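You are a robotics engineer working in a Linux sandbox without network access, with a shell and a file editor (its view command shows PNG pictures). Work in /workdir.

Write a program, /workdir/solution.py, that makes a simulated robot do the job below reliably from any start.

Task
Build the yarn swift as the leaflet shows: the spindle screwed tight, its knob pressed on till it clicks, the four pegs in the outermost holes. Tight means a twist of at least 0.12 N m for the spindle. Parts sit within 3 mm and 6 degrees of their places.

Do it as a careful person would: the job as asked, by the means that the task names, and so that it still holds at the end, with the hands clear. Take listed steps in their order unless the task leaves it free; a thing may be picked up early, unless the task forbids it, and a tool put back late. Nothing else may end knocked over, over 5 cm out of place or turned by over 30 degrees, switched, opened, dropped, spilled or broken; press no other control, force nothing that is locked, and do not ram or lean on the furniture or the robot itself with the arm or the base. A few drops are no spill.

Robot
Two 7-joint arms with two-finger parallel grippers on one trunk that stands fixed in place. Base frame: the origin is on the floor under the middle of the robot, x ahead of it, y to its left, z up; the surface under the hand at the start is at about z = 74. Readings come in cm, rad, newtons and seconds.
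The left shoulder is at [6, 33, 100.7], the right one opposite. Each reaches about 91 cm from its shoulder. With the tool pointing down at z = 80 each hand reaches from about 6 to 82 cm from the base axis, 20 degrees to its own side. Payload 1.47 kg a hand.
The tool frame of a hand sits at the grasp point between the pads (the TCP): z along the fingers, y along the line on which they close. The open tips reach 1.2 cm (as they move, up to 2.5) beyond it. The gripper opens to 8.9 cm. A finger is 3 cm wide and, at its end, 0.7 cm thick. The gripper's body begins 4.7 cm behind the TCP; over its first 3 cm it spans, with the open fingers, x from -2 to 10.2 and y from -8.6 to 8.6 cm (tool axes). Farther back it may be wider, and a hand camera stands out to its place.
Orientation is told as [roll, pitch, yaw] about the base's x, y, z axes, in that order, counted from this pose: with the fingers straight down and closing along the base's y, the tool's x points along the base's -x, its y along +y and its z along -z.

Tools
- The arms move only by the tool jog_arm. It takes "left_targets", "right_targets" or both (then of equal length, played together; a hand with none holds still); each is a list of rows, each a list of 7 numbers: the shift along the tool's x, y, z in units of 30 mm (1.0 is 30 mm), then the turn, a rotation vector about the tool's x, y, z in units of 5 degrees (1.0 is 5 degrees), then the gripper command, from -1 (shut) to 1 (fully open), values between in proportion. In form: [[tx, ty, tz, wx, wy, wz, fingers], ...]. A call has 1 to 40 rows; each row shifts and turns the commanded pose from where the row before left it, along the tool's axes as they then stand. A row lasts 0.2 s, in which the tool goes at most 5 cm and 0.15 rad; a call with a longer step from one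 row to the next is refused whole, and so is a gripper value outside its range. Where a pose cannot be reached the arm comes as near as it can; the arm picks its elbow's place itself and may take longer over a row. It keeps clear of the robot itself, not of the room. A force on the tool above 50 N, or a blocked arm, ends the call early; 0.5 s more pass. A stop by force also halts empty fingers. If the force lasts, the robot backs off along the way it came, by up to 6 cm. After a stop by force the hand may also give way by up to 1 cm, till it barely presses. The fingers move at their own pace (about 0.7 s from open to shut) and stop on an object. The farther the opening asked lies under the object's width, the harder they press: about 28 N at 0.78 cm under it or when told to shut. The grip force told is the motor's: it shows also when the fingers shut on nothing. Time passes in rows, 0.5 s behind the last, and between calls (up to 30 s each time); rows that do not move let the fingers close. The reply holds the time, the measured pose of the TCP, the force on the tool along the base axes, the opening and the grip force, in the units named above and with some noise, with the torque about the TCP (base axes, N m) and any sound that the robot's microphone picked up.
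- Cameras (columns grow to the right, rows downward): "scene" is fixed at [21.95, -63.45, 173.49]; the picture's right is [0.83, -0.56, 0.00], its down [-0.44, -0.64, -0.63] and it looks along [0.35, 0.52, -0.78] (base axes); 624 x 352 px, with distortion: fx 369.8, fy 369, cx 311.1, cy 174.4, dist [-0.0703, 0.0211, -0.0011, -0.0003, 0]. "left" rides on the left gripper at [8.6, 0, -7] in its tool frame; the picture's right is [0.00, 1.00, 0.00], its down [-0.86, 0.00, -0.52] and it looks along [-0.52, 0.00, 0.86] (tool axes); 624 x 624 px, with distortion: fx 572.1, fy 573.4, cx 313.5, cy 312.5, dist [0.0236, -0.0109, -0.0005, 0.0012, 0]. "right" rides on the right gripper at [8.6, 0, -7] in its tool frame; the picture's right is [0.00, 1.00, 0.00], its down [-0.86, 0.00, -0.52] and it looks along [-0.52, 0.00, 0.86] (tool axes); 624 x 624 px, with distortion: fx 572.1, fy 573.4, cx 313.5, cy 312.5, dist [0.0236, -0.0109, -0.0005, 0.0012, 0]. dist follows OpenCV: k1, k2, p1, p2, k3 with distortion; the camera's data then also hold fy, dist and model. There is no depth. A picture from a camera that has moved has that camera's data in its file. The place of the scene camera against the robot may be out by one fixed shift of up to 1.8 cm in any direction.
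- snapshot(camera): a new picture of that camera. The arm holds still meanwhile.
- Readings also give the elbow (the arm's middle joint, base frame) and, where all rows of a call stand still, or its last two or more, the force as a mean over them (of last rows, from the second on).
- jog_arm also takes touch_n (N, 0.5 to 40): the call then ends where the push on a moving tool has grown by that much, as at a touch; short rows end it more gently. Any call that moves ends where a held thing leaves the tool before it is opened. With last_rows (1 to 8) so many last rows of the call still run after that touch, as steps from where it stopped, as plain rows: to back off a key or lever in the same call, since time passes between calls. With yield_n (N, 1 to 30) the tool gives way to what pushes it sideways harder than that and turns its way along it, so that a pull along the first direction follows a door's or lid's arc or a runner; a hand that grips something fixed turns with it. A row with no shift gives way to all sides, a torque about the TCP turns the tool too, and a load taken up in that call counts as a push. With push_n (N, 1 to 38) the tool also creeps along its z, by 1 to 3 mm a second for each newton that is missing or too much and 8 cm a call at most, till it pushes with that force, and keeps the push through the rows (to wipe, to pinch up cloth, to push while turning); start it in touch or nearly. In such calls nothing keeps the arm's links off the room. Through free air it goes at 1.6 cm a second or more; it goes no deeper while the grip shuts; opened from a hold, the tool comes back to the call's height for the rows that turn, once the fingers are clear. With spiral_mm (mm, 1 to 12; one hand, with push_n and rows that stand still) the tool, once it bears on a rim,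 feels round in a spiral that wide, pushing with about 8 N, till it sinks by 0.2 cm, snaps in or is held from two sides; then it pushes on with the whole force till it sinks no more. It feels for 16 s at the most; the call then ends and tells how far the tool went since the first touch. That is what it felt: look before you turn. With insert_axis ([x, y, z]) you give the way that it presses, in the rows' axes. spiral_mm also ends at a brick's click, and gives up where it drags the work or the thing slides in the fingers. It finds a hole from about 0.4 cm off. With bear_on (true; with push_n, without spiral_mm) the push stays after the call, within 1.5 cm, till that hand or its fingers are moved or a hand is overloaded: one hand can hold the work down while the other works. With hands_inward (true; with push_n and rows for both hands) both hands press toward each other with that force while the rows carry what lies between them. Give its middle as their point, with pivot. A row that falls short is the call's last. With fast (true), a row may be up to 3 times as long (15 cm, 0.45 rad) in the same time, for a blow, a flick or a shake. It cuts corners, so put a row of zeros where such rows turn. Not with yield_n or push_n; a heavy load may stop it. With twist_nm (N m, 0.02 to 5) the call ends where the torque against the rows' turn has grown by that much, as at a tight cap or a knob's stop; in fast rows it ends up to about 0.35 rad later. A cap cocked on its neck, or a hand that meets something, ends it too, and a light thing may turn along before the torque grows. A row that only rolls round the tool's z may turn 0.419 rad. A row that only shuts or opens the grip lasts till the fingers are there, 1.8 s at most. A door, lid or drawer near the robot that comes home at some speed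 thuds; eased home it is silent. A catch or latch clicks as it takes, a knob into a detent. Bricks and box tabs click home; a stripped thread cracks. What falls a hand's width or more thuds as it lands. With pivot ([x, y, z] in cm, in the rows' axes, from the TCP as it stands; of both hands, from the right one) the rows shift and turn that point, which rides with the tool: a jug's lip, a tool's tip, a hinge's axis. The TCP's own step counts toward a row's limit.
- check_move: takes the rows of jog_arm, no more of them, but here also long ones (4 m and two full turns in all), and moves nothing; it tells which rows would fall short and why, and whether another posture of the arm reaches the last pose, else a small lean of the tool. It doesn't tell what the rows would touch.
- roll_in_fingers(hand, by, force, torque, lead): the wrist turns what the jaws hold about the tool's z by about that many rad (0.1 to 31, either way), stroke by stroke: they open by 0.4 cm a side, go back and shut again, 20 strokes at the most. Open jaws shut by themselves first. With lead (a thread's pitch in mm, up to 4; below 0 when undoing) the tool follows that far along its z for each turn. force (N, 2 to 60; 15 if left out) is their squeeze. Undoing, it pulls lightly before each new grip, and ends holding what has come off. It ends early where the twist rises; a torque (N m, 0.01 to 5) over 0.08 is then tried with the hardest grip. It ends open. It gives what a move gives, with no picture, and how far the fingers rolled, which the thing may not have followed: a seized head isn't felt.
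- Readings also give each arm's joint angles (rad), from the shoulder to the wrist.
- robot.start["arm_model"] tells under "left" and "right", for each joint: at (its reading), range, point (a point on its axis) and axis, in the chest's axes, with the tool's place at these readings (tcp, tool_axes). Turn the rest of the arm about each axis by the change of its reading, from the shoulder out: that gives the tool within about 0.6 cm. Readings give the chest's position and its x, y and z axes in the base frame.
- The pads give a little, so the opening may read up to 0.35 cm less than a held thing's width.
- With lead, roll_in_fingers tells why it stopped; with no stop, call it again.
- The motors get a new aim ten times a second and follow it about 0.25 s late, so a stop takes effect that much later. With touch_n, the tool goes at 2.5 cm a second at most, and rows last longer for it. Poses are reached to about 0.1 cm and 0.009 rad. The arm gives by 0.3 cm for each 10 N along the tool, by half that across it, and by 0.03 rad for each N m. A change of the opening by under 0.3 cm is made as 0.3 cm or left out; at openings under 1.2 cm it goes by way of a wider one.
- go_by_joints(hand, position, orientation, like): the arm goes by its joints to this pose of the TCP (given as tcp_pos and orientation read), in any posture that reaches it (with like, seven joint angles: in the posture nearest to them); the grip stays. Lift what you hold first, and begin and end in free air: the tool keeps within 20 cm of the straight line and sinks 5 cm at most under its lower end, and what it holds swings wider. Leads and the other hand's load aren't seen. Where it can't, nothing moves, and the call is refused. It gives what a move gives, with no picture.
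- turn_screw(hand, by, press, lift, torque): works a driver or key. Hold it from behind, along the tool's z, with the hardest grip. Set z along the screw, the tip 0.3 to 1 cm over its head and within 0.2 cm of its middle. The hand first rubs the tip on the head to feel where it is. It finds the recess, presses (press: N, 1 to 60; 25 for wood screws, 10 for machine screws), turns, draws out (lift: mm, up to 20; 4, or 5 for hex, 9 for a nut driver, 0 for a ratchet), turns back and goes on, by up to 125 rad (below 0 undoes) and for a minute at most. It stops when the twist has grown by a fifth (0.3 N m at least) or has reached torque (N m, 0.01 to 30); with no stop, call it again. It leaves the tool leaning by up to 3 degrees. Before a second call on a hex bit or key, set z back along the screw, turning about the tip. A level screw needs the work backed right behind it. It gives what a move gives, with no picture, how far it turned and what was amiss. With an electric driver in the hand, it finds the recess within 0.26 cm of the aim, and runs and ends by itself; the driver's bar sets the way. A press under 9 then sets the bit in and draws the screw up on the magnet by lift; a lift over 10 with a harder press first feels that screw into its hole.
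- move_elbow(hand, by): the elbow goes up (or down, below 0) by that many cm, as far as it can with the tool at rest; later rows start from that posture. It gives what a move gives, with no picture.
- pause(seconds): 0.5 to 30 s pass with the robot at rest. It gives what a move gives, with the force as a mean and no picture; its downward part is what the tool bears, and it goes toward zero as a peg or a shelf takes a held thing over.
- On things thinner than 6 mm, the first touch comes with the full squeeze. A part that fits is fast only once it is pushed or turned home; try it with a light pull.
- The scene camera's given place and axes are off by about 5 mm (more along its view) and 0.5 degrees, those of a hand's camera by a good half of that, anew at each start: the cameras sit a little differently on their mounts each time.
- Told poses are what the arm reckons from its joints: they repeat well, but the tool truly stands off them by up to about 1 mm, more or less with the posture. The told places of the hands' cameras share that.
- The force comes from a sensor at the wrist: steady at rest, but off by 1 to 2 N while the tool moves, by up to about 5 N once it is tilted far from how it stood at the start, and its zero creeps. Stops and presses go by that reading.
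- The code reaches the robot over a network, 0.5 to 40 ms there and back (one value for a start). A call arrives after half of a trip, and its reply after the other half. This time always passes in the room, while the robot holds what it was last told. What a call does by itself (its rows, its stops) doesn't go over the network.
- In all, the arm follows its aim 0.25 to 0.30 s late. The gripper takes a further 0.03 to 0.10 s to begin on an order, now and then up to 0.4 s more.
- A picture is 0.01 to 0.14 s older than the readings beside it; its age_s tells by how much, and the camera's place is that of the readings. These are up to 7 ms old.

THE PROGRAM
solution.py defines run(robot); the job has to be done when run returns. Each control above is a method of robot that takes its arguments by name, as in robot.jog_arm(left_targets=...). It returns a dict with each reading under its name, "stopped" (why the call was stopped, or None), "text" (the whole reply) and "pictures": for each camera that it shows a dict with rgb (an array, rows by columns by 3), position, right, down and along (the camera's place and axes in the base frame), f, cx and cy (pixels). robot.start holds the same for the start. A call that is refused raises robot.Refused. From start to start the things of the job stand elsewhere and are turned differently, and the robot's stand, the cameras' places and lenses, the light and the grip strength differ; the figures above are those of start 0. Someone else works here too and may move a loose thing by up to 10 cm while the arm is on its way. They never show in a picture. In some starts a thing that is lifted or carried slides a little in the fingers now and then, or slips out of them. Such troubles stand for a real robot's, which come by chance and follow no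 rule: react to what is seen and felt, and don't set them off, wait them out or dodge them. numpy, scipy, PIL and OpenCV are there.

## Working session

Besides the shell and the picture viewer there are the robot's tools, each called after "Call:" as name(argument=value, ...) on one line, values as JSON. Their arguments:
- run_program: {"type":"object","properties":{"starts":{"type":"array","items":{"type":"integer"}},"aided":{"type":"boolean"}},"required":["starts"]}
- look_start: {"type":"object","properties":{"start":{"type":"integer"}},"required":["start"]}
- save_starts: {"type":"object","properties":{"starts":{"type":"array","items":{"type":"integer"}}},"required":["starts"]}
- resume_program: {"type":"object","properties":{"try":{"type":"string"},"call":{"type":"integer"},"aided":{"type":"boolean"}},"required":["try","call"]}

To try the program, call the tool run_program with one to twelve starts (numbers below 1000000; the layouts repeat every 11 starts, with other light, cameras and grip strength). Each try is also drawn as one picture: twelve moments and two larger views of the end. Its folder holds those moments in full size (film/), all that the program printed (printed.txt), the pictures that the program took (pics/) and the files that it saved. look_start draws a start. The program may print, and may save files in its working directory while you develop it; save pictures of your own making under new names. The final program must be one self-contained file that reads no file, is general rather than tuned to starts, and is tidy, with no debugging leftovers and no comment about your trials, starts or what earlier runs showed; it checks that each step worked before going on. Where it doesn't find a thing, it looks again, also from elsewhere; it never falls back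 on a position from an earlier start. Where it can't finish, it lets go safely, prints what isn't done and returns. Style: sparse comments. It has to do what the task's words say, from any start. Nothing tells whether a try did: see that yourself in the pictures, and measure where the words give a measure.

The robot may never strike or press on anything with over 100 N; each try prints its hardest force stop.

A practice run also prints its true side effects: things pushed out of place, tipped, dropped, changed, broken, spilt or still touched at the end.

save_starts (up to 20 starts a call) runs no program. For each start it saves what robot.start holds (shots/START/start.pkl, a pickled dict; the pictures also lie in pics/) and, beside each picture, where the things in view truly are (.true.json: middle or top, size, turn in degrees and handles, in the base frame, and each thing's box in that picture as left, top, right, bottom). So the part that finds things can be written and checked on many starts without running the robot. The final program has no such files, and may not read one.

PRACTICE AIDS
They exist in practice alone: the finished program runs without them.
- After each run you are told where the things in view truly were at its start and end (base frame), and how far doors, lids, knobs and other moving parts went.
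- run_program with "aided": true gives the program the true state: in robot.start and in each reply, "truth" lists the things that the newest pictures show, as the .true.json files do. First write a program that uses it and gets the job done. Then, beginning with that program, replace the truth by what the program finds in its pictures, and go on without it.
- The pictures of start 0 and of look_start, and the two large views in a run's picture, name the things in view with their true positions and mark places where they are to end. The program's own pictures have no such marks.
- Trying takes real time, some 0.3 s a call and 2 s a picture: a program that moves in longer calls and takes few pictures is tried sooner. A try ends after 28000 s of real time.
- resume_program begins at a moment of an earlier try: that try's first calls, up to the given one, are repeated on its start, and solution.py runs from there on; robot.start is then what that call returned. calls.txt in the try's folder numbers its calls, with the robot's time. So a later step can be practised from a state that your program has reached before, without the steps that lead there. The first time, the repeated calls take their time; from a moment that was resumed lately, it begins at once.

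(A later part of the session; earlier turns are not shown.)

```bash
cd /workdir; wc -l src/*; ls runs | tail -5; cat src/a_head.py src/b_shapes.py src/c_world.py
```

```text
   109 src/a_head.py
   210 src/b_shapes.py
    82 src/c_world.py
   246 src/d_arm.py
   229 src/e_sight.py
   302 src/f_find.py
   282 src/g_plan.py
   291 src/h_cell.py
   494 src/i_job.py
  2245 total
034_start64
034_start65
034_start66
034_start67
034_start68
"""Builds the yarn swift of the leaflet with two arms and their hand cameras. Lengths are in cm."""
import contextlib
import copy
import functools
import itertools

import cv2
import numpy as np
from scipy.optimize import linprog
from scipy.spatial.transform import Rotation

DEG = np.pi / 180
X, Y, Z = np.eye(3)
TOOL_DOWN = np.diag([-1.0, 1.0, -1.0])
TABLE, BOARD_TOP, ABOVE_PEGS = 74.0, 74.9, 85.3
TABLE_MIDDLE, TABLE_HALF = np.array([62.0, 0.0]), np.array([40.0, 66.0])
OPEN, LINK_RADIUS = 8.9, 6.0
LIKELY, SURE = 0.3, 0.55


# ---------------------------------------------------------------- geometry

def unit(v):
    return v / np.maximum(np.linalg.norm(v, axis=-1, keepdims=True), 1e-12)


def norm(v):
    return np.linalg.norm(v, axis=-1)


def turn(vector):
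    return Rotation.from_rotvec(vector).as_matrix()


def turn_of(matrix):
    return Rotation.from_matrix(matrix).as_rotvec()


def angle(a, b):
    return np.arccos(np.clip(np.sum(unit(a) * unit(b), axis=-1), -1, 1))


def swing(a, b):
    """The shortest turn that takes direction a to b."""
    axis = np.cross(a, b)
    if norm(axis) < 1e-9:
        axis = np.cross(a, X if abs(a[0]) < 0.9 else Y)
    return turn(unit(axis) * angle(a, b))


def wrap(a, period=2 * np.pi):
    return (a + period / 2) % period - period / 2


def heading(yaw):
    return np.array([np.cos(yaw), np.sin(yaw), 0.0])


def grid(one, other, reach, step):
    steps = np.arange(-round(reach / step), round(reach / step) + 1) * step
    return (steps[:, None, None] * one + steps[:, None] * other).reshape(-1, 3)


class Pose:
    def __init__(self, p=(0, 0, 0), R=None):
        self.p = np.array(p, float)
        self.R = np.eye(3) if R is None else np.array(R, float)

    def __matmul__(self, other):
        return Pose(self(other.p), self.R @ other.R)

    def __call__(self, points):
        return np.asarray(points) @ self.R.T + self.p

    def local(self, points):
        return (np.asarray(points) - self.p) @ self.R

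    def inv(self):
        return Pose(-self.R.T @ self.p, self.R.T)

    def moved(self, shift):
        return Pose(self.p + shift, self.R)

    def back(self, distance):
        return self.moved(-distance * self.axis)

    def turned(self, R, about):
        return Pose(about + R @ (self.p - about), R @ self.R)

    def toward(self, other, share):
        return Pose(self.p + share * (other.p - self.p), turn(share * turn_of(other.R @ self.R.T)) @ self.R)

    def gap(self, other):
        return norm(self.p - other.p), norm(turn_of(self.R @ other.R.T))

    @property
    def axis(self):
        return self.R[:, 2]

    @property
    def yaw(self):
        return np.arctan2(self.R[1, 0], self.R[0, 0])


def level(p, yaw=0.0):
    return Pose(p, turn(Z * yaw))


CAMERA = Pose([8.64, 0, -7], turn(-Y * np.arcsin(0.51716)) @ turn(Z * np.pi / 2))


# ---------------------------------------------------------------- shapes

class Solid:
    """A shape made from a flat outline (counter-clockwise), with its edges, skin and distance field."""
    CELL = 0.025

    def __init__(self, outline, paints):
        self.outline = np.array(outline, float)
        count = len(self.outline)
        self.paints = [paints] * count if isinstance(paints, str) else paints
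        self.runs = np.roll(self.outline, -1, 0) - self.outline
        self.normals = unit(self.runs[:, ::-1] * [1, -1])
        before = np.roll(self.normals, 1, 0)
        self.convex = before[:, 0] * self.normals[:, 1] - before[:, 1] * self.normals[:, 0] > 1e-6
        self._edges, self._skin = [], []

    def add_edges(self, points, tangent, one, other, paint):
        rows = np.broadcast_arrays(points, tangent, one, other)
        self._edges.append([r.reshape(-1, 3) for r in rows] + [np.full(rows[0].size // 3, PAINTS.index(paint))])

    def add_skin(self, points, normal, paint):
        rows = np.broadcast_arrays(points, normal)
        self._skin.append([r.reshape(-1, 3) for r in rows] + [np.full(rows[0].size // 3, PAINTS.index(paint))])

    def along(self, i, spacing):
        count = int(np.ceil(norm(self.runs[i]) / spacing))
        return self.outline[i] + self.runs[i] * ((np.arange(count) + 0.5) / count)[:, None]

    def finish(self, outlines):
        self.points, self.tangents, self.one, self.other, self.paint = map(np.concatenate, zip(*self._edges))
        self.skin, self.skin_normals, self.skin_paint = map(np.concatenate, zip(*self._skin))
        self.sharp = np.sum(self.one * self.other, 1) < 0.5
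        self.low, self.high = self.points.min(0), self.points.max(0)
        self.middle, self.radius = (self.low + self.high) / 2, norm(self.high - self.low) / 2
        self.corners = np.array(list(itertools.product(*zip(self.low, self.high))))
        corners = np.concatenate(outlines)
        self.origin = corners.min(0) - 1.5
        mask = np.zeros(np.ceil((corners.max(0) + 1.5 - self.origin) / self.CELL).astype(int)[::-1], np.uint8)
        for outline in outlines:
            cv2.fillPoly(mask, [np.round((outline - self.origin) / self.CELL * 16).astype(np.int32)], 1, shift=4)
        outside, inside = (cv2.distanceTransform(m, cv2.DIST_L2, 5) for m in (1 - mask, mask))
        self.field = (outside - inside + mask) * self.CELL

    def balls(self):
        """Balls (x, y, z, radius) that cover the solid."""
        counts = np.ceil((self.high - self.low) / (0.7 if self.round else 1.1)).astype(int)
        cell = (self.high - self.low) / counts
        centres = self.low + cell * (np.indices(counts).reshape(3, -1).T + 0.5)
        centres = centres[self.distance(centres) < 0.3 * cell.max()]
        return np.c_[centres, np.full(len(centres), 0.7 * cell.max())]

    def flat_distance(self, a, b):
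        cell = (np.stack([a, b], -1) - self.origin) / self.CELL
        near = np.clip(np.round(cell), 0, np.array(self.field.shape[::-1]) - 1).astype(int)
        beyond = np.maximum(norm(cell - near) - 1, 0) * self.CELL
        return self.field[near[..., 1], near[..., 0]] + beyond

    def contour(self, eye, creases=True):
        """Which edge samples may show from the eye, and which of those lie on the silhouette."""
        sight = eye - self.points
        one, other = np.sum(sight * self.one, 1) > 0, np.sum(sight * self.other, 1) > 0
        index = np.flatnonzero((one != other) | (one & self.sharp & creases))
        return index, (one != other)[index]

    def hides(self, points, eye, margin):
        """Whether the solid, grown by margin, lies between the points and the eye."""
        ray = unit(eye - points) + 1e-9
        a, b = (self.low - 0.2 - points) / ray, (self.high + 0.2 - points) / ray
        enter = np.maximum(np.minimum(a, b).max(1), 0.1 + 3 * max(margin, 0))
        leave = np.minimum(np.maximum(a, b).min(1), norm(eye - points))
        hidden = np.zeros(len(points), bool)
        i = np.flatnonzero(leave > enter)
        if len(i):
            steps = enter[i, None] + (leave - enter)[i, None] * np.linspace(0, 1, 20)
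            hidden[i] = (self.distance(points[i, None] + ray[i, None] * steps[..., None]) < margin).any(1)
        return hidden


class Lathe(Solid):
    """An outline of (radius, height) spun about z."""
    round = True

    def __init__(self, outline, paints, facets=48):
        super().__init__(outline, paints)
        phi = np.arange(facets) * 2 * np.pi / facets

        def spin(flat, at):
            flat = np.atleast_2d(flat)[:, None]
            return np.stack(np.broadcast_arrays(flat[..., 0] * np.cos(at), flat[..., 0] * np.sin(at), flat[..., 1]), -1)

        half = np.pi / facets
        for i, (corner, run, normal) in enumerate(zip(self.outline, self.runs, self.normals)):
            if corner[0] > 0 and self.convex[i]:
                at = phi if corner[0] > 0.75 else phi[::2]
                self.add_edges(spin(corner, at), spin([1, 0], at + np.pi / 2), spin(self.normals[i - 1], at),
                               spin(normal, at), self.paints[i])
            if corner[0] + run[0] / 2 > 0:
                self.add_skin(spin(self.along(i, 0.35), phi[::3]), spin(normal, phi[::3]), self.paints[i])
                if abs(run[1]) > 0:
                    self.add_edges(spin(self.along(i, 0.15), phi), spin(unit(run), phi), spin(normal, phi - half),
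                                   spin(normal, phi + half), self.paints[i])
        self.finish([self.outline, self.outline * [-1, 1]])

    def distance(self, points):
        return self.flat_distance(np.hypot(points[..., 0], points[..., 1]), points[..., 2])


class Prism(Solid):
    """An outline in (x, z) drawn out along y, with bores (x, radius, bottom, top) along z."""
    round = False

    def __init__(self, outline, width, paint, bores=(), spacing=0.3):
        super().__init__(outline, paint)
        self.half, self.bores = width / 2, bores

        def lift(flat, y=0.0):
            flat = np.atleast_2d(flat)[:, None]
            return np.stack(np.broadcast_arrays(flat[..., 0], np.atleast_1d(y), flat[..., 1]), -1)

        count = int(np.ceil(width / spacing))
        across = (np.arange(count) + 0.5) * width / count - self.half
        for i, (corner, run, normal) in enumerate(zip(self.outline, self.runs, self.normals)):
            if self.convex[i]:
                self.add_edges(lift(corner, across), Y, lift(self.normals[i - 1]), lift(normal), paint)
            self.add_skin(lift(self.along(i, 2 * spacing), across[::2]), lift(normal), paint)
            for side in (-1, 1):
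                self.add_edges(lift(self.along(i, spacing), side * self.half), lift(unit(run)), lift(normal),
                               side * Y, paint)
                self.add_skin(lift(self.along(i, 2 * spacing) - 0.1 * normal, side * self.half), side * Y, paint)
        out = np.array([heading(a) for a in np.arange(24) * np.pi / 12])
        for x, radius, bottom, top in bores:
            for z, normal in ((bottom, -Z), (top, Z)):
                self.add_edges([x, 0, z] + radius * out, np.cross(Z, out), -out, normal, paint)
        self.finish([self.outline])

    def distance(self, points):
        flat, side = self.flat_distance(points[..., 0], points[..., 2]), np.abs(points[..., 1]) - self.half
        distance = np.hypot(np.maximum(flat, 0), np.maximum(side, 0)) + np.minimum(np.maximum(flat, side), 0)
        for x, radius, _, _ in self.bores:
            distance = np.maximum(distance, radius - np.hypot(points[..., 0] - x, points[..., 1]))
        return distance


def block(length, width, height, paint, bores=(), spacing=0.3):
    outline = [(-length / 2, 0), (length / 2, 0), (length / 2, height), (-length / 2, height)]
    return Prism(outline, width, paint, bores, spacing)


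def lap_bar(length, width, height, paint, notch_up, bore, holes=()):
    a, n, h = length / 2, width / 2 + 0.03, height
    outline = [(-a, 0), (a, 0), (a, h), (n + 0.1, h), (n, h - 0.1), (n, h / 2), (-n, h / 2), (-n, h - 0.1),
               (-n - 0.1, h), (-a, h)]
    if not notch_up:
        outline = [(-x, h - z) for x, z in outline]
    bores = [(0, bore, 0, h / 2) if notch_up else (0, bore, h / 2, h)] + [(x, 0.54, 0, h) for x in holes]
    return Prism(outline, width, paint, bores)


def ring(outer, inner, height, paint):
    return Lathe([(inner, 0), (outer, 0), (outer, height), (inner, height)], paint)


def dome(radius, centre, start, count):
    return [(radius * np.sin(a), centre + radius * np.cos(a)) for a in np.linspace(start, 0, count)]


# The least and the most of log(red / green), log(blue / green) and log brightness against the grey board.
COLOURS = {
    "wood": [(0.15, -0.47, 0.0), (0.29, -0.24, 1.4)],
    "dark": [(0.22, -0.42, -0.9), (0.46, -0.14, 0.5)],
    "blue": [(-0.75, 0.06, -0.9), (-0.3, 0.26, 1.4)],
    "white": [(-0.04, -0.13, 0.45), (0.09, 0.03, 1.4)],
    "yellow": [(0.05, -1.3, 0.0), (0.25, -0.68, 1.4)],
    "green": [(-0.8, -0.65, -0.8), (-0.38, -0.35, 0.9)],
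    "pink": [(0.36, 0.05, 0.0), (0.68, 0.22, 1.4)],
    "red": [(0.65, -0.3, -0.6), (1.4, 0.0, 1.2)],
    "grey": [(-0.05, -0.06, -0.6), (0.05, 0.06, 0.35)],
    "steel": [(-0.06, -0.12, -0.8), (0.1, 0.06, 1.2)],
}
PAINTS = list(COLOURS)
PEG_HOLE, CRANK_HOLE, KNOB_CENTRE = 15.5, 6.0, 0.9 * Z
ARM_HOLES = [side * (PEG_HOLE - 3 * i) for side in (-1, 1) for i in range(3)]
SHAPES = {
    "foot": lap_bar(23, 3.6, 2.4, "dark", True, 0.4),
    "cross foot": lap_bar(23, 3.6, 2.4, "wood", False, 0.45),
    "blue arm": lap_bar(34, 3, 1.8, "blue", True, 0.73, ARM_HOLES),
    "white arm": lap_bar(34, 3, 1.8, "white", False, 0.73, ARM_HOLES + [CRANK_HOLE]),
    "washer": ring(2.07, 0.73, 0.8, "white"),
    "hub disc": ring(1.7, 0.73, 0.8, "yellow"),
    "spindle": Lathe([(0, 0), (0.27, 0), (0.37, 0.12), (0.37, 2.0), (1.5, 2.0), (1.5, 3.13), (1.43, 3.2), (0.7, 3.2),
                      (0.7, 6.55), (0.58, 6.7), (0.45, 6.7), (0.45, 7.6), (0.35, 7.7), (0, 7.7)],
                     ["steel"] * 3 + ["wood"] * 11),
    "knob": Lathe([(0, 1.2), (0.48, 1.2), (0.48, 0)] + dome(1.4, 0.9, 2.27, 10), "green"),
    "peg": Lathe([(0, 0), (0.38, 0), (0.5, 0.15), (0.5, 1.5), (1.2, 1.5), (1.2, 1.9), (0.65, 2.45)]
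                 + dome(1.0, 8.6, 2.43, 9), ["wood"] * 7 + ["pink"] * 9),
    "crank pin": Lathe([(0, 0), (0.38, 0), (0.5, 0.15), (0.5, 1.5), (0.9, 1.5), (0.9, 2.1), (0.4, 2.1), (0.4, 6.05),
                        (0.3, 6.2), (0, 6.2)], "wood"),
    "crank grip": Lathe([(0.46, 0), (0.8, 0), (1.05, 0.8), (1.05, 2.8), (0.8, 3.6), (0.46, 3.6)], "red"),
    "board": Prism([(-17, -1), (17, -1), (17, 0.9), (-17, 0.9)], 82, "grey", spacing=1.0),
    "long rack": block(22.5, 3.55, 2, "dark", [(x, 0.54, 0, 2) for x in (-9.45, -3.15, 3.15, 9.45)]),
    "short rack": block(10.9, 3.55, 2, "dark", [(3.75, 0.54, 0, 2), (-3.75, 0.45, 0, 2)]),
    "rail": block(4.8, 1, 0.6, "dark"),
    "dowel": Lathe([(0, 0), (0.35, 0), (0.35, 1.1), (0, 1.1)], "dark"),
    "leaflet": Prism([(0, 0), (19.3, 0), (14, 26.5), (13.5, 26.5)], 42, "white", spacing=1.0),
}
FIXTURES = [("long rack", 10.5, -27.45, 90), ("short rack", 10, 23.75, 90), ("dowel", 10, 35.4, 0)]
FIXTURES += [("rail", -1.5, y, 0) for y in (-17.2, -19.8, -26.4, -28.6)]


# ---------------------------------------------------------------- things and room

class Trouble(Exception):
    """A step did not go as planned; the message tells what was seen or felt."""


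class Moved(Trouble):
    """The swift was found away from where it had been."""


class Stuck(Trouble):
    """A part is not to be found or not to be reached."""


class Thing:
    def __init__(self, kind, pose, loose=True, shape=None):
        self.kind, self.shape, self.pose, self.loose = kind, shape or SHAPES[kind], pose, loose
        self.entry, self.station = 0.0, None

    def at(self, pose):
        return Thing(self.kind, pose, self.loose)

    @property
    def middle(self):
        return self.pose(self.shape.middle)


def clearance(centres, radii, things, cap=2.0):
    """The least gap between each set of balls (centres [..., ball, 3]) and the things or the table."""
    radii = np.broadcast_to(radii, centres.shape[:-1])
    gap = np.minimum(centres[..., 2] - TABLE - radii, cap)
    flat = centres.reshape(-1, 3)
    low, high = flat.min(0) - radii.max() - cap, flat.max(0) + radii.max() + cap
    for thing in things:
        box = thing.pose(thing.shape.corners)
        if (box.min(0) > high).any() or (box.max(0) < low).any():
            continue
        near = centres[..., 2] - radii - box[:, 2].max() < gap
        local = thing.pose.local(centres[near])
        gap[near] = np.minimum(gap[near], thing.shape.distance(local) - radii[near])
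    return gap.min(-1)


def finger_reach(width):
    """How far the fingertips stand beyond the TCP."""
    return np.sqrt(5.5 ** 2 - (width / 2 - 0.9) ** 2) - 2.94


@functools.lru_cache(None)
def hand_balls(width):
    """Balls (x, y, z, radius) that cover the hand in the tool frame; the fingers' come first."""
    y, z = width / 2, finger_reach(width)
    finger = [(x, y + 0.35, z - back, 0.35) for x in (-1.22, -0.6, 0, 0.6, 1.22) for back in np.arange(0.33, 4, 0.57)]
    finger += [(x, y + 0.35, z - 0.13, 0.13) for x in (-1.38, 1.38)]
    finger += [(x, y + 0.95, z - back, 0.45) for x in (-0.4, 0.4) for back in (1.4, 2.1, 2.8, 3.5, 4.2)]
    hinge = np.array([y + 1.0, z - 4.8])
    knuckle = np.array([np.interp(width, [0, 4.4, 8.9], at) for at in ([4.7, 6.4, 8.0], [-4.3, -5.3, -6.8])])
    finger += [(x, *(hinge + share * ([2.0, -6.8] - hinge)), 0.7) for x in (-0.9, 0.9) for share in (0, 0.4)]
    finger += [(0, *(hinge + share * (knuckle - hinge)), 1.1) for share in (0.4, 0.7, 1)]
    body = [(x, y, -6.1, 1.7) for x in (-1.1, 1.1) for y in (-4.1, -2, 0, 2, 4.1)]
    body += [(0, y, -9.6, 3.5) for y in (-2.7, 0, 2.7)] + [(0, y, -13.8, 4.2) for y in (-1.9, 1.9)]
    body += [(0, 0, z, 4.7) for z in (-17.5, -21.5, -25.5)]
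    body += [(9.0, 0, -8.1, 2.7), (6.3, 0, -10.0, 1.4), (4.5, 0, -11.2, 1.4), (-4.3, 0, -10.2, 2.9)]
    finger = np.array(finger)
    return np.concatenate([finger, finger * [1, -1, 1, 1], body])


def placed(balls, p, R):
    """The centres of balls that ride with many tool poses."""
    return p[:, None] + balls[..., :3] @ R.transpose(0, 2, 1)


def stack(poses):
    return np.array([pose.p for pose in poses]), np.array([pose.R for pose in poses])


def line(start, end, step=1.0, step_turn=0.08):
    distance, twist = start.gap(end)
    count = int(max(1, np.ceil(distance / step), np.ceil(twist / step_turn)))
    return [start.toward(end, (i + 1) / count) for i in range(count)]
```

```bash
cd /workdir; cat src/d_arm.py src/e_sight.py
```

```text
# ---------------------------------------------------------------- arms

class Chain:
    """The kinematics of one arm, for many postures at once."""

    def __init__(self, model, chest):
        self.at = np.array(model["at"])
        self.low, self.high = np.array(model["range"]).T + [[0.12], [-0.12]]
        self.low[3] = 0.72
        self.points, self.axes = chest(model["point"]), unit(np.array(model["axis"])) @ chest.R.T
        self.tool = chest @ Pose(model["tcp"], turn(turn_of(np.array(model["tool_axes"]).T)))
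        self.cross = np.array([np.cross(np.eye(3), axis) for axis in self.axes])
        self.shoulder = self.points[1]

    def forward(self, q):
        R, shift, points, axes = np.tile(np.eye(3), (len(q), 1, 1)), 0, [], []
        for change, point, axis, cross in zip((q - self.at).T[..., None, None], self.points, self.axes, self.cross):
            points.append(R @ point + shift)
            axes.append(R @ axis)
            R = R @ (np.eye(3) + np.sin(change) * cross + (1 - np.cos(change)) * (cross @ cross))
            shift = points[-1] - R @ point
        return R @ self.tool.p + shift, R @ self.tool.R, np.stack(points, 1), np.stack(axes, 1)

    def rough(self, p, R):
        """The wrist's place from the shoulder and the last joint's angle, roughly, with the elbow up."""
        z = R[..., 2]
        back = p - 24.7 * z - self.shoulder
        outward = unit(back * [1, 1, 0]) + 0.2 * Z
        outward = unit(outward - z * np.sum(outward * z, -1, keepdims=True))
        return back - 7.6 * outward, np.arctan2(-np.sum(outward * R[..., 1], -1), np.sum(outward * R[..., 0], -1))

    def solve(self, p, R, seed=None):
        """Elbow-up joint angles for tool poses, and by how much they miss (cm)."""
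        wrist, roll = self.rough(p, R)
        q = np.tile([0, 0.6, 0, 1.4, 0, 1.0, 0] if seed is None else seed, (len(p), 1))
        if seed is None:
            q[:, 0], q[:, 6] = np.arctan2(wrist[:, 1], wrist[:, 0]) * np.sign(self.axes[0, 2]), roll * self.roll_sign
        ease = np.array([1, 1, 0.3, 1, 1, 1, 1])
        for _ in range(24):
            q = np.clip(q, self.low, self.high)
            at, frame, points, axes = self.forward(q)
            error = np.hstack([(p - at) / 30, np.cross(frame, R, axis=1).sum(2) / 2])
            J = np.concatenate([np.cross(axes, at[:, None] - points) / 30, axes], 2) * ease[:, None]
            step = ease * (J @ np.linalg.solve(J.transpose(0, 2, 1) @ J + 0.002 * np.eye(6), error[..., None]))[..., 0]
            q = q + step / np.maximum(1, np.abs(step).max(1, keepdims=True) / 0.4)
        return np.clip(q, self.low, self.high), 30 * norm(error) + 30 * (np.sum(frame * R, (1, 2)) < 2)

    @property
    def roll_sign(self):
        return np.sign(self.axes[6] @ self.tool.axis)

    def link_balls(self, q):
        """The centres of balls of LINK_RADIUS that cover the wrist and the forearm."""
        points = self.forward(q)[2]
        return np.stack([points[:, 5] + share * (points[:, 3] - points[:, 5]) for share in (0, 0.25, 0.5, 1)], 1)


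class Arm:
    def __init__(self, cell, name):
        self.cell, self.name, self.side = cell, name, 1 if name == "left" else -1
        start = cell.reading
        chest = Pose(start["chest position"], turn(turn_of(np.array(start["chest axes"]).T)))
        self.chain = Chain(start["arm_model"][name], chest)
        self.opening, self.mount, self.tint = OPEN, CAMERA, np.ones(3)
        self.held = self.hold = None
        self.span, self.offset, self.balked = 0.0, np.zeros(3), []

    def read(self, key):
        return np.array(self.cell.reading[f"{self.name}_{key}"], float)

    @property
    def pose(self):
        """The tool's pose, corrected by the offset that the last close pictures showed."""
        axes = Rotation.from_euler("xyz", self.read("orientation")).as_matrix() @ TOOL_DOWN
        return Pose(self.read("tcp_pos") + self.offset, axes)

    @property
    def width(self):
        return round(float(np.clip(self.read("width"), 0, OPEN)), 1)

    def call(self, control, **arguments):
        try:
            self.cell.reading = getattr(self.cell.robot, control)(**arguments)
        except self.cell.robot.Refused as refusal:
            raise Trouble(f"the robot refused {control}: {refusal}") from None
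        self.cell.heard += self.cell.reading["text"].partition("heard:")[2]
        if self.held:
            self.held.pose = self.pose @ self.hold
        return self.cell.reading["stopped"]

    def rows(self, path, still=0):
        grip = float(np.clip(2 * self.opening / OPEN - 1, -1, 1))
        steps = [a.inv() @ b for a, b in zip([self.pose] + path, path)] + [Pose()] * still
        return [[*map(float, step.p / 3), *map(float, turn_of(step.R) / (5 * DEG)), grip] for step in steps]

    def follow(self, path, still=0, **options):
        """Runs through the poses; returns why it stopped early, if it did."""
        rows = self.rows(path, still)
        for i in range(0, len(rows), 40):
            stopped = self.call("jog_arm", **{f"{self.name}_targets": rows[i:i + 40]}, **options)
            if self.held and self.width < 0.55 * self.span:
                thing, self.held = self.held, None
                self.cell.lose(thing)
                raise Trouble(f"the {thing.kind} left the fingers")
            if stopped:
                return stopped
            aim = path[min(i + 39, len(path) - 1)] if path else self.pose
            if "push_n" not in options and self.pose.gap(aim) @ np.array([1, 10]) > 1.6:
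                return f"the {self.name} arm fell short of its way"
        return None

    def run(self, path, still=0):
        stopped = self.follow(path, still)
        if stopped:
            raise Trouble(stopped)

    def feel(self, goal, force=4.0, step=0.4):
        """Goes straight to the goal; returns whether a touch ended the way."""
        return bool(self.follow(line(self.pose, goal, step, 0.04), touch_n=force))

    def settle(self, goal, within=0.04):
        for _ in range(4):
            if self.pose.gap(goal) @ np.array([1, 3]) < within + 0.015:
                break
            self.run(line(self.pose, goal, 1.5), still=2)

    def fingers(self, opening):
        self.opening = opening
        return self.follow([], still=2)

    def balls(self, width=None):
        balls = hand_balls(self.width if width is None else width)
        if self.held:
            own = self.held.shape.balls
            balls = np.concatenate([balls, np.c_[self.hold(own[:, :3]), own[:, 3]]])
        return balls

    def room(self, path, things, width=None, cap=2.0):
        balls = self.balls(width)
        return clearance(placed(balls, *stack(path)), balls[:, 3], things, cap)

    def reaches(self, p, R, things=()):
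        q, miss = self.chain.solve(p, R)
        for pose in self.balked:
            miss[(norm(p - pose.p) < 5) & (np.sum(R * pose.R, (1, 2)) > 2.9)] = np.inf
        return (miss < 0.1) & (clearance(self.chain.link_balls(q), LINK_RADIUS, things) > 0)

    def corner(self, pose, height, things, width):
        """How far to back out of a pose before going straight up: that place, and the room on this way."""
        wanted, ways = min(self.room([pose], things, width)[0] - 0.15, 1.5), []
        for back in 0, 2.5, 5, 10:
            corner = pose.back(back)
            path = line(pose, corner) + line(corner, corner.moved(Z * max(height - corner.p[2], 0)))
            ways.append((corner, min(self.room(path, things, width).min(), wanted)))
            if ways[-1][1] >= wanted:
                break
        return max(ways, key=lambda way: way[1])

    def way(self, goal, things, width):
        """A free way to the goal, or None: up as far as needed, across by the joints, and down."""
        start, chain = self.pose, self.chain
        wanted = np.minimum(self.room([start, goal], things, width) - 0.15, 1.5)
        direct = line(start, goal, 1.0)
        if start.gap(goal) @ np.array([1, 30]) < 20 and self.reaches(*stack(direct)).all():
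            if self.room(direct, things, width).min() > wanted.min():
                return line(start, goal, 2.5)
        now, balls = self.read("joint angles"), self.balls(width)
        lowest = min(start.p[2], goal.p[2]) + 1
        if norm((goal.p - start.p)[:2]) > 15:
            lowest = max(lowest, ABOVE_PEGS + max(np.max(balls[:, 3] - balls[:, :3] @ pose.R[2]) for pose in (start, goal)))
        (out, room_out), (into, room_into) = (self.corner(pose, lowest, things, width) for pose in (start, goal))
        for height in np.arange(lowest, 119, 2.5) if room_into >= min(wanted[1], 0.2) else ():
            up, down = (pose.moved(Z * max(height - pose.p[2], 0)) for pose in (out, into))
            a = chain.solve(*stack([up]), seed=now)[0][0]
            b = chain.solve(*stack([down]), seed=chain.solve(*stack([goal]))[0][0])[0][0]
            q = a + np.linspace(0, 1, int(np.abs(b - a).max() / 0.02) + 2)[:, None] * (b - a)
            across = [Pose(p, R) for p, R in zip(*chain.forward(q)[:2])]
            legs = (line(out, across[0]), room_out - 0.15), (across, 1.5), (line(across[-1], into), room_into - 0.15)
            if (all(self.room(leg, things, width).min() > room for leg, room in legs)
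                    and clearance(chain.link_balls(q), LINK_RADIUS, things).min() > 0):
                corners = [start, out, across[0]], [across[-1], into, goal]
                rise, fall = ([pose for a, b in zip(three, three[1:]) if sum(a.gap(b)) > 0 for pose in line(a, b, 2.0)]
                              for three in corners)
                return rise + thin(across, 2.5 if self.held else 3.5) + fall
        return None

    def travel(self, goal, opening=None):
        """Goes to a pose in free air and comes to rest there."""
        self.cell.make_way_for(self)
        self.glide(goal, opening)

    def glide(self, goal, opening=None):
        things = [thing for thing in self.cell.things if thing is not self.held]
        if opening is not None and not self.held:
            if self.room([self.pose], things, round(opening, 1))[0] > 0.5:
                self.opening = opening
        width = self.width if self.held else round(max(self.opening, self.width), 1)
        path = self.way(goal, things, width)
        stopped = self.follow(path, still=3) if path else f"there is no free way for the {self.name} hand"
        if stopped:
            self.balked.append(goal)
            self.feel(self.pose.moved(Z * max(102 - self.pose.p[2], 0)), 10, 2.0)
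            if self.pose.p[2] > 97 and not self.held:
                self.jump(self.rest)
            raise Trouble(stopped)
        if opening is not None and abs(opening - self.opening) > 0.05 and not self.held:
            self.fingers(opening)
        elbow = self.chain.forward(self.chain.solve(*stack([goal]))[0])[2][0, 3]
        if norm(self.read("elbow") - elbow) > 8 and self.read("elbow")[2] < elbow[2] - 1:
            self.call("move_elbow", hand=self.name, by=float(elbow[2] - self.read("elbow")[2]))
            self.run(line(self.pose, goal), still=3)

    def jump(self, goal):
        """Goes by the joints into the elbow-up posture at a pose high above the table."""
        self.call("go_by_joints", hand=self.name, position=goal.p.tolist(),
                  orientation=Rotation.from_matrix(goal.R @ TOOL_DOWN).as_euler("xyz").tolist(),
                  like=self.chain.solve(*stack([goal]))[0][0].tolist())

    @property
    def rest(self):
        return Pose([37, 60 * self.side, 103], tool_axes(np.pi + 0.7 * self.side))

    def picture(self):
        return self.cell.robot.snapshot(camera=self.name)["pictures"][self.name], float(self.read("width"))

    def view(self, picture=None):
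        return View(*(picture or self.picture()), self.mount, self.tint)

    def trust(self, view):
        self.offset = view.pose.p - view.tool(self.mount.p)


def tool_axes(yaw, lean=0.0):
    return turn(Z * yaw) @ turn(Y * lean) @ TOOL_DOWN


def thin(path, step):
    """As few of the poses as make rows of the given pace."""
    kept = [path[0]]
    for pose, following in zip(path[1:], path[2:]):
        distance, twist = kept[-1].gap(following)
        if distance > step or twist > 0.04 * step:
            kept.append(pose)
    return kept[1:] + path[-1:]


# ---------------------------------------------------------------- pictures

def sample(image, uv):
    flat = np.asarray(uv, np.float32).reshape(-1, 2)
    grid = np.concatenate([flat, np.zeros((1024 - len(flat) % 1024, 2), np.float32)]).reshape(-1, 1024, 2)
    values = cv2.remap(image, grid, None, cv2.INTER_LINEAR, borderMode=cv2.BORDER_REPLICATE)
    return values.reshape(-1, *image.shape[2:])[:len(flat)].reshape(*uv.shape[:-1], *image.shape[2:])


def disc(radius):
    return cv2.getStructuringElement(cv2.MORPH_ELLIPSE, (2 * radius + 1,) * 2)


def likeness(colours, paint, shade=0.0):
    """How well white-balanced colours go with paints (by index), from 0 to 1; shade allows them to be darker."""
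    red, green, blue = np.moveaxis(np.log(colours + 6), -1, 0)
    traits = np.stack([red - green, blue - green, np.maximum(np.maximum(red, green), blue) - np.log(106)], -1)
    low, high = np.moveaxis(np.float32(list(COLOURS.values()))[paint], -2, 0)
    off = np.maximum(np.maximum(low - np.float32([0, 0, shade]) - traits, traits - high), 0) / np.float32([0.06, 0.06, 0.15])
    return np.exp(-0.5 * np.sum(off ** 2, -1))


class View:
    """A hand camera's picture, freed of distortion and colour cast."""

    def __init__(self, picture, width, mount, tint):
        axes = np.array([picture[key] for key in ("right", "down", "along")]).T
        self.tool = Pose(picture["position"], turn(turn_of(axes))) @ CAMERA.inv()
        self.focal = np.array([picture["f"], picture.get("fy", picture["f"])])
        self.centre = np.array([picture["cx"], picture["cy"]])
        self.size, self.width = np.array(picture["rgb"].shape[1::-1]), width
        lens = np.r_[np.c_[np.diag(self.focal), self.centre], [Z]]
        maps = cv2.initUndistortRectifyMap(lens, np.array(picture.get("dist", np.zeros(5))), None, lens,
                                           self.size.tolist(), cv2.CV_32FC1)
        image = cv2.remap(np.float32(picture["rgb"]), *maps, cv2.INTER_LINEAR, borderMode=cv2.BORDER_REPLICATE)
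        self.image = cv2.GaussianBlur(image, (0, 0), 0.8) / np.float32(tint)
        self.pose, self.paints, self.shade = self.tool @ mount, {}, 0.0
        self.open = np.zeros(self.size[::-1], np.uint8)
        self.open[7:-7, 7:-7] = 1
        balls = hand_balls(round(self.width, 1))
        centres, radii = self.tool(balls[balls[:, 2] > -5, :3]), balls[balls[:, 2] > -5, 3]
        for uv, radius in zip(self.pixels(centres), radii * self.focal[0] / self.pose.local(centres)[:, 2]):
            cv2.circle(self.open, np.round(uv).astype(int), int(1.1 * radius), 0, -1)
        self.open = cv2.morphologyEx(self.open, cv2.MORPH_OPEN, disc(12))

    def pixels(self, points):
        local = self.pose.local(points)
        return local[..., :2] / np.maximum(local[..., 2:], 0.5) * self.focal + self.centre

    def rays(self, uv):
        return np.c_[(uv - self.centre) / self.focal, np.ones(len(uv))] @ self.pose.R.T

    def on_level(self, uv, height):
        rays = self.rays(uv)
        return self.pose.p + rays * ((height - self.pose.p[2]) / np.minimum(rays[:, 2], -0.05))[:, None]

    def paint(self, index):
        if index not in self.paints:
            like = likeness(self.image[::2, ::2], index, self.shade)
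            self.paints[index] = cv2.resize(np.uint8(255 * like), self.size.tolist())
        return self.paints[index]

    def shaded(self):
        """The same view, with allowance for the hand's shadow."""
        view = copy.copy(self)
        view.shade, view.paints = 1.0, {}
        return view

    def commands(self, points):
        """Whether points are near enough and seen steeply enough to be clear of glare."""
        return (angle(self.pose.p - points, Z) < 62 * DEG) & (norm(self.pose.p - points) < 65)

    def cells(self, uv):
        """Index arrays (row, column) for pixel places."""
        return tuple(np.moveaxis(np.clip(uv + 0.5, 0, self.size - 1).astype(int), -1, 0)[::-1])

    def silhouettes(self, things):
        mask = np.zeros_like(self.open)
        for thing in things:
            uv = self.pixels(thing.pose(thing.shape.points))
            cv2.fillConvexPoly(mask, cv2.convexHull(np.round(uv).astype(np.int32)), 1)
        return mask

    def around(self, point, radius):
        """The same view with only the surroundings of a point left open."""
        view, window = copy.copy(self), np.zeros_like(self.open)
        centre = np.round(np.clip(self.pixels(point), -2000, 2000)).astype(int)
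        view.open = self.open * cv2.circle(window, centre, int(radius * self.focal[0] / norm(point - self.pose.p)), 1, -1)
        return view

    def baring(self, held):
        """The same view, open where a held part is in front of the fingers."""
        view, points = copy.copy(self), held.pose(held.shape.points)
        front, window = points[self.tool.local(points)[:, 0] > 1.8], np.zeros_like(self.open)
        if len(front) > 2:
            cv2.fillConvexPoly(window[7:-7, 7:-7], cv2.convexHull(np.round(self.pixels(front) - 7).astype(np.int32)), 1)
        view.open = self.open | cv2.dilate(window, disc(5))
        return view

    def spread_edges(self):
        """For eight directions, how near a clear edge of that direction is (0 to 255)."""
        gx, gy = (cv2.Sobel(self.image, cv2.CV_32F, *order, scale=1 / 8) for order in ((1, 0), (0, 1)))
        a, b = np.sum(gx * gx - gy * gy, -1), np.sum(2 * gx * gy, -1)
        strength, direction = np.clip((np.hypot(a, b) ** 0.5 - 4) / 6, 0, 1) * self.open, np.arctan2(b, a) / 2
        layers = [np.uint8(255 * strength * (np.abs(wrap(direction - i * np.pi / 8, np.pi)) < 0.33)) for i in range(8)]
        return np.array([cv2.blur(cv2.dilate(layer, disc(3)), (5, 5)) for layer in layers])

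    def outline(self, thing, others=(), hand=True):
        """The thing's edge samples that show: index, silhouette flag, pixel place and outward normal."""
        shape, pose, eye = thing.shape, thing.pose, self.pose.p
        index, rim = shape.contour(pose.local(eye))
        points = pose(shape.points[index])
        uv = self.pixels(points)
        shown = self.open[self.cells(uv)] > 0 if hand else ((uv > 8) & (uv < self.size - 9)).all(1)
        shown &= (points[:, 2] > TABLE - 0.8) | (thing.kind != "board")
        shown[shown] = self.unhidden(points[shown], thing, others)
        index, rim, points, uv = index[shown], rim[shown], points[shown], uv[shown]
        normal = unit(self.pixels(points + 0.02 * shape.tangents[index] @ pose.R.T) - uv)[:, ::-1] * [1, -1]
        outward = self.pixels(points + 0.02 * (shape.one[index] + shape.other[index]) @ pose.R.T) - uv
        return index, rim, uv, normal * np.where(np.sum(normal * outward, 1) < 0, -1, 1)[:, None]

    def faces(self, thing, others=()):
        """The index of the thing's skin samples that show."""
        points = thing.pose(thing.shape.skin)
        facing = np.sum(unit(self.pose.p - points) * (thing.shape.skin_normals @ thing.pose.R.T), 1) > 0.45
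        index = np.flatnonzero(facing & (self.open[self.cells(self.pixels(points))] > 0))
        return index[self.unhidden(points[index], thing, others)]

    def unhidden(self, points, thing, others):
        shown, eye = np.ones(len(points), bool), self.pose.p
        for other in [] if others is None else [thing] + [other for other in others if other is not thing]:
            a, b = other.middle - eye, thing.middle - eye
            if shown.any() and angle(a, b) < 1.3 * (other.shape.radius / norm(a) + thing.shape.radius / norm(b)):
                shown[shown] = ~other.shape.hides(other.pose.local(points[shown]), other.pose.local(eye),
                                                  -0.04 if other is thing else 0.0)
        return shown

    def nearest_edges(self, uv, normal, reach, paint=None):
        """Along each normal, the offset of the likeliest edge within reach, and how clear that edge is."""
        steps = np.arange(-reach - 3, reach + 4)
        places = uv[:, None] + normal[:, None] * steps[:, None]
        colours = sum(sample(self.image, places + side * normal[:, None, ::-1] * [1, -1]) for side in (-1.5, 0, 1.5)) / 3
        slope = norm(colours[:, 2:] - colours[:, :-2])[:, 1:-1] / 2
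        before, here, after, offsets = slope[:, :-2], slope[:, 1:-1], slope[:, 2:], steps[3:-3]
        clear = np.where((here >= before) & (here > after), np.maximum(here - 2.5, 0) / (here + 5), 0)
        if paint is not None:
            own = likeness(colours, paint[:, None], self.shade)
            clear = clear * np.where(paint[:, None] < 0, 1, (0.2 + 0.8 * own[:, :-6]) * (1 - 0.4 * own[:, 6:]))
        best = np.arange(len(uv)), np.argmax(clear * np.exp(-(offsets / reach) ** 2), 1)
        bend = np.minimum(before[best] - 2 * here[best] + after[best], -1e-6)
        return offsets[best[1]] + np.clip(0.5 * (before[best] - after[best]) / bend, -0.5, 0.5), clear[best]


def align(pairs, slack, frame, reaches, others=(), hand=True):
    """Moves the things of (thing, view) pairs as one body onto the pictures' edges.

    slack: how far the body may be off along and about the axes of frame. Returns the motion.
    """
    things, moved = list({id(thing): thing for thing, _ in pairs}.values()), Pose()
    for reach in reaches:
        matches = []
        for thing, view in pairs:
            index, rim, uv, normal = view.outline(thing, others, hand)
            if len(index) > 2:
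                offset, clear = view.nearest_edges(uv, normal, reach, np.where(rim, thing.shape.paint[index], -1))
                matches.append((thing, view, index, uv + normal * offset[:, None], normal, clear * (0.4 + 0.6 * rim)))
        for _ in range(3):
            off = frame.inv() @ moved @ frame
            stiffness = np.diag(np.array(slack, float) ** -2)
            pull = -stiffness @ np.r_[off.p, turn_of(off.R)]
            for thing, view, index, goal, normal, weight in matches:
                points = thing.pose(thing.shape.points[index])
                miss, local = np.sum(normal * (goal - view.pixels(points)), 1), view.pose.local(points)
                slope = np.c_[normal, -np.sum(normal * local[:, :2], 1) / local[:, 2]] * view.focal[0] / local[:, 2:]
                slope = slope @ view.pose.R.T @ frame.R
                J = np.c_[slope, np.cross(frame.local(points) - off.p, slope)]
                weight = weight / (1 + (3 * miss / reach) ** 2) ** 2 / reach ** 2
                stiffness, pull = stiffness + J.T @ (J * weight[:, None]), pull + J.T @ (weight * miss)
            step = np.linalg.solve(stiffness, pull)
            change = frame @ Pose(off.p + step[:3], turn(step[3:]) @ off.R) @ frame.inv() @ moved.inv()
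            moved = change @ moved
            for thing in things:
                thing.pose = change @ thing.pose
    return moved


def fit(things, views, slack, reaches=(10, 6, 4, 3), others=(), frame=None):
    frame = frame or Pose(things[0].middle)
    return align(list(itertools.product(things, views)), slack, frame, reaches, others)


class FingerEdges:
    """The straight edges of both fingertips that the hand's camera sees, at one opening."""

    def __init__(self, width):
        y, z = width / 2 - 0.0015 * (width - 4), finger_reach(width)
        ends = np.array([[(-1.452, 0, -0.7), (-1.452, 0, -1.9)], [(-1.1, 0, -0.22), (1.0, 0, -0.22)],
                         [(1.521, 0.35, -0.256), (1.521, 0.585, -0.256)], [(1.601, 0.685, -0.6), (1.601, 0.685, -1.5)]])
        ends = np.concatenate([(ends + [0, y, z]) * [1, side, 1] for side in (-1, 1)])
        self.points = np.concatenate([np.linspace(*pair, 12) for pair in ends])
        self.tangents = self.one = self.other = np.repeat(unit(ends[:, 1] - ends[:, 0]), 12, 0)
        self.paint, self.middle, self.radius = np.full(len(self.points), -1), np.zeros(3), 0.0

    def contour(self, eye):
        return np.arange(len(self.points)), np.ones(len(self.points), bool)


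def camera_mount(views):
    """Where the camera sits on the hand, from pictures of the fingers at several openings."""
    pairs = [(Thing(None, CAMERA.inv(), shape=FingerEdges(view.width)), view) for view in views]
    shifts = np.array(list(itertools.product(np.arange(-0.7, 0.71, 0.05), repeat=2))) @ np.eye(3)[:2]
    shifts = np.concatenate([shifts + depth * Z for depth in np.arange(-1.2, 1.21, 0.15)])
    hits = 0
    for fingers, view in pairs:
        view.pose, view.open = Pose(), np.ones_like(view.open)
        index, _, _, normal = view.outline(fingers, hand=False)
        uv = view.pixels(fingers.pose(fingers.shape.points[index]) + shifts[:, None])
        hits = hits + view.spread_edges[(directions(normal), *view.cells(uv))].sum(1)
    for fingers, _ in pairs:
        fingers.pose = fingers.pose.moved(shifts[np.argmax(hits)])
    align(pairs, [1, 1, 1, 0.02, 0.02, 0.02], Pose(), (8, 5, 3, 3, 2), hand=False)
    return pairs[0][0].pose.inv()


def directions(normal):
    return np.round(np.arctan2(normal[:, 1], normal[:, 0]) / (np.pi / 8)).astype(int) % 8
```

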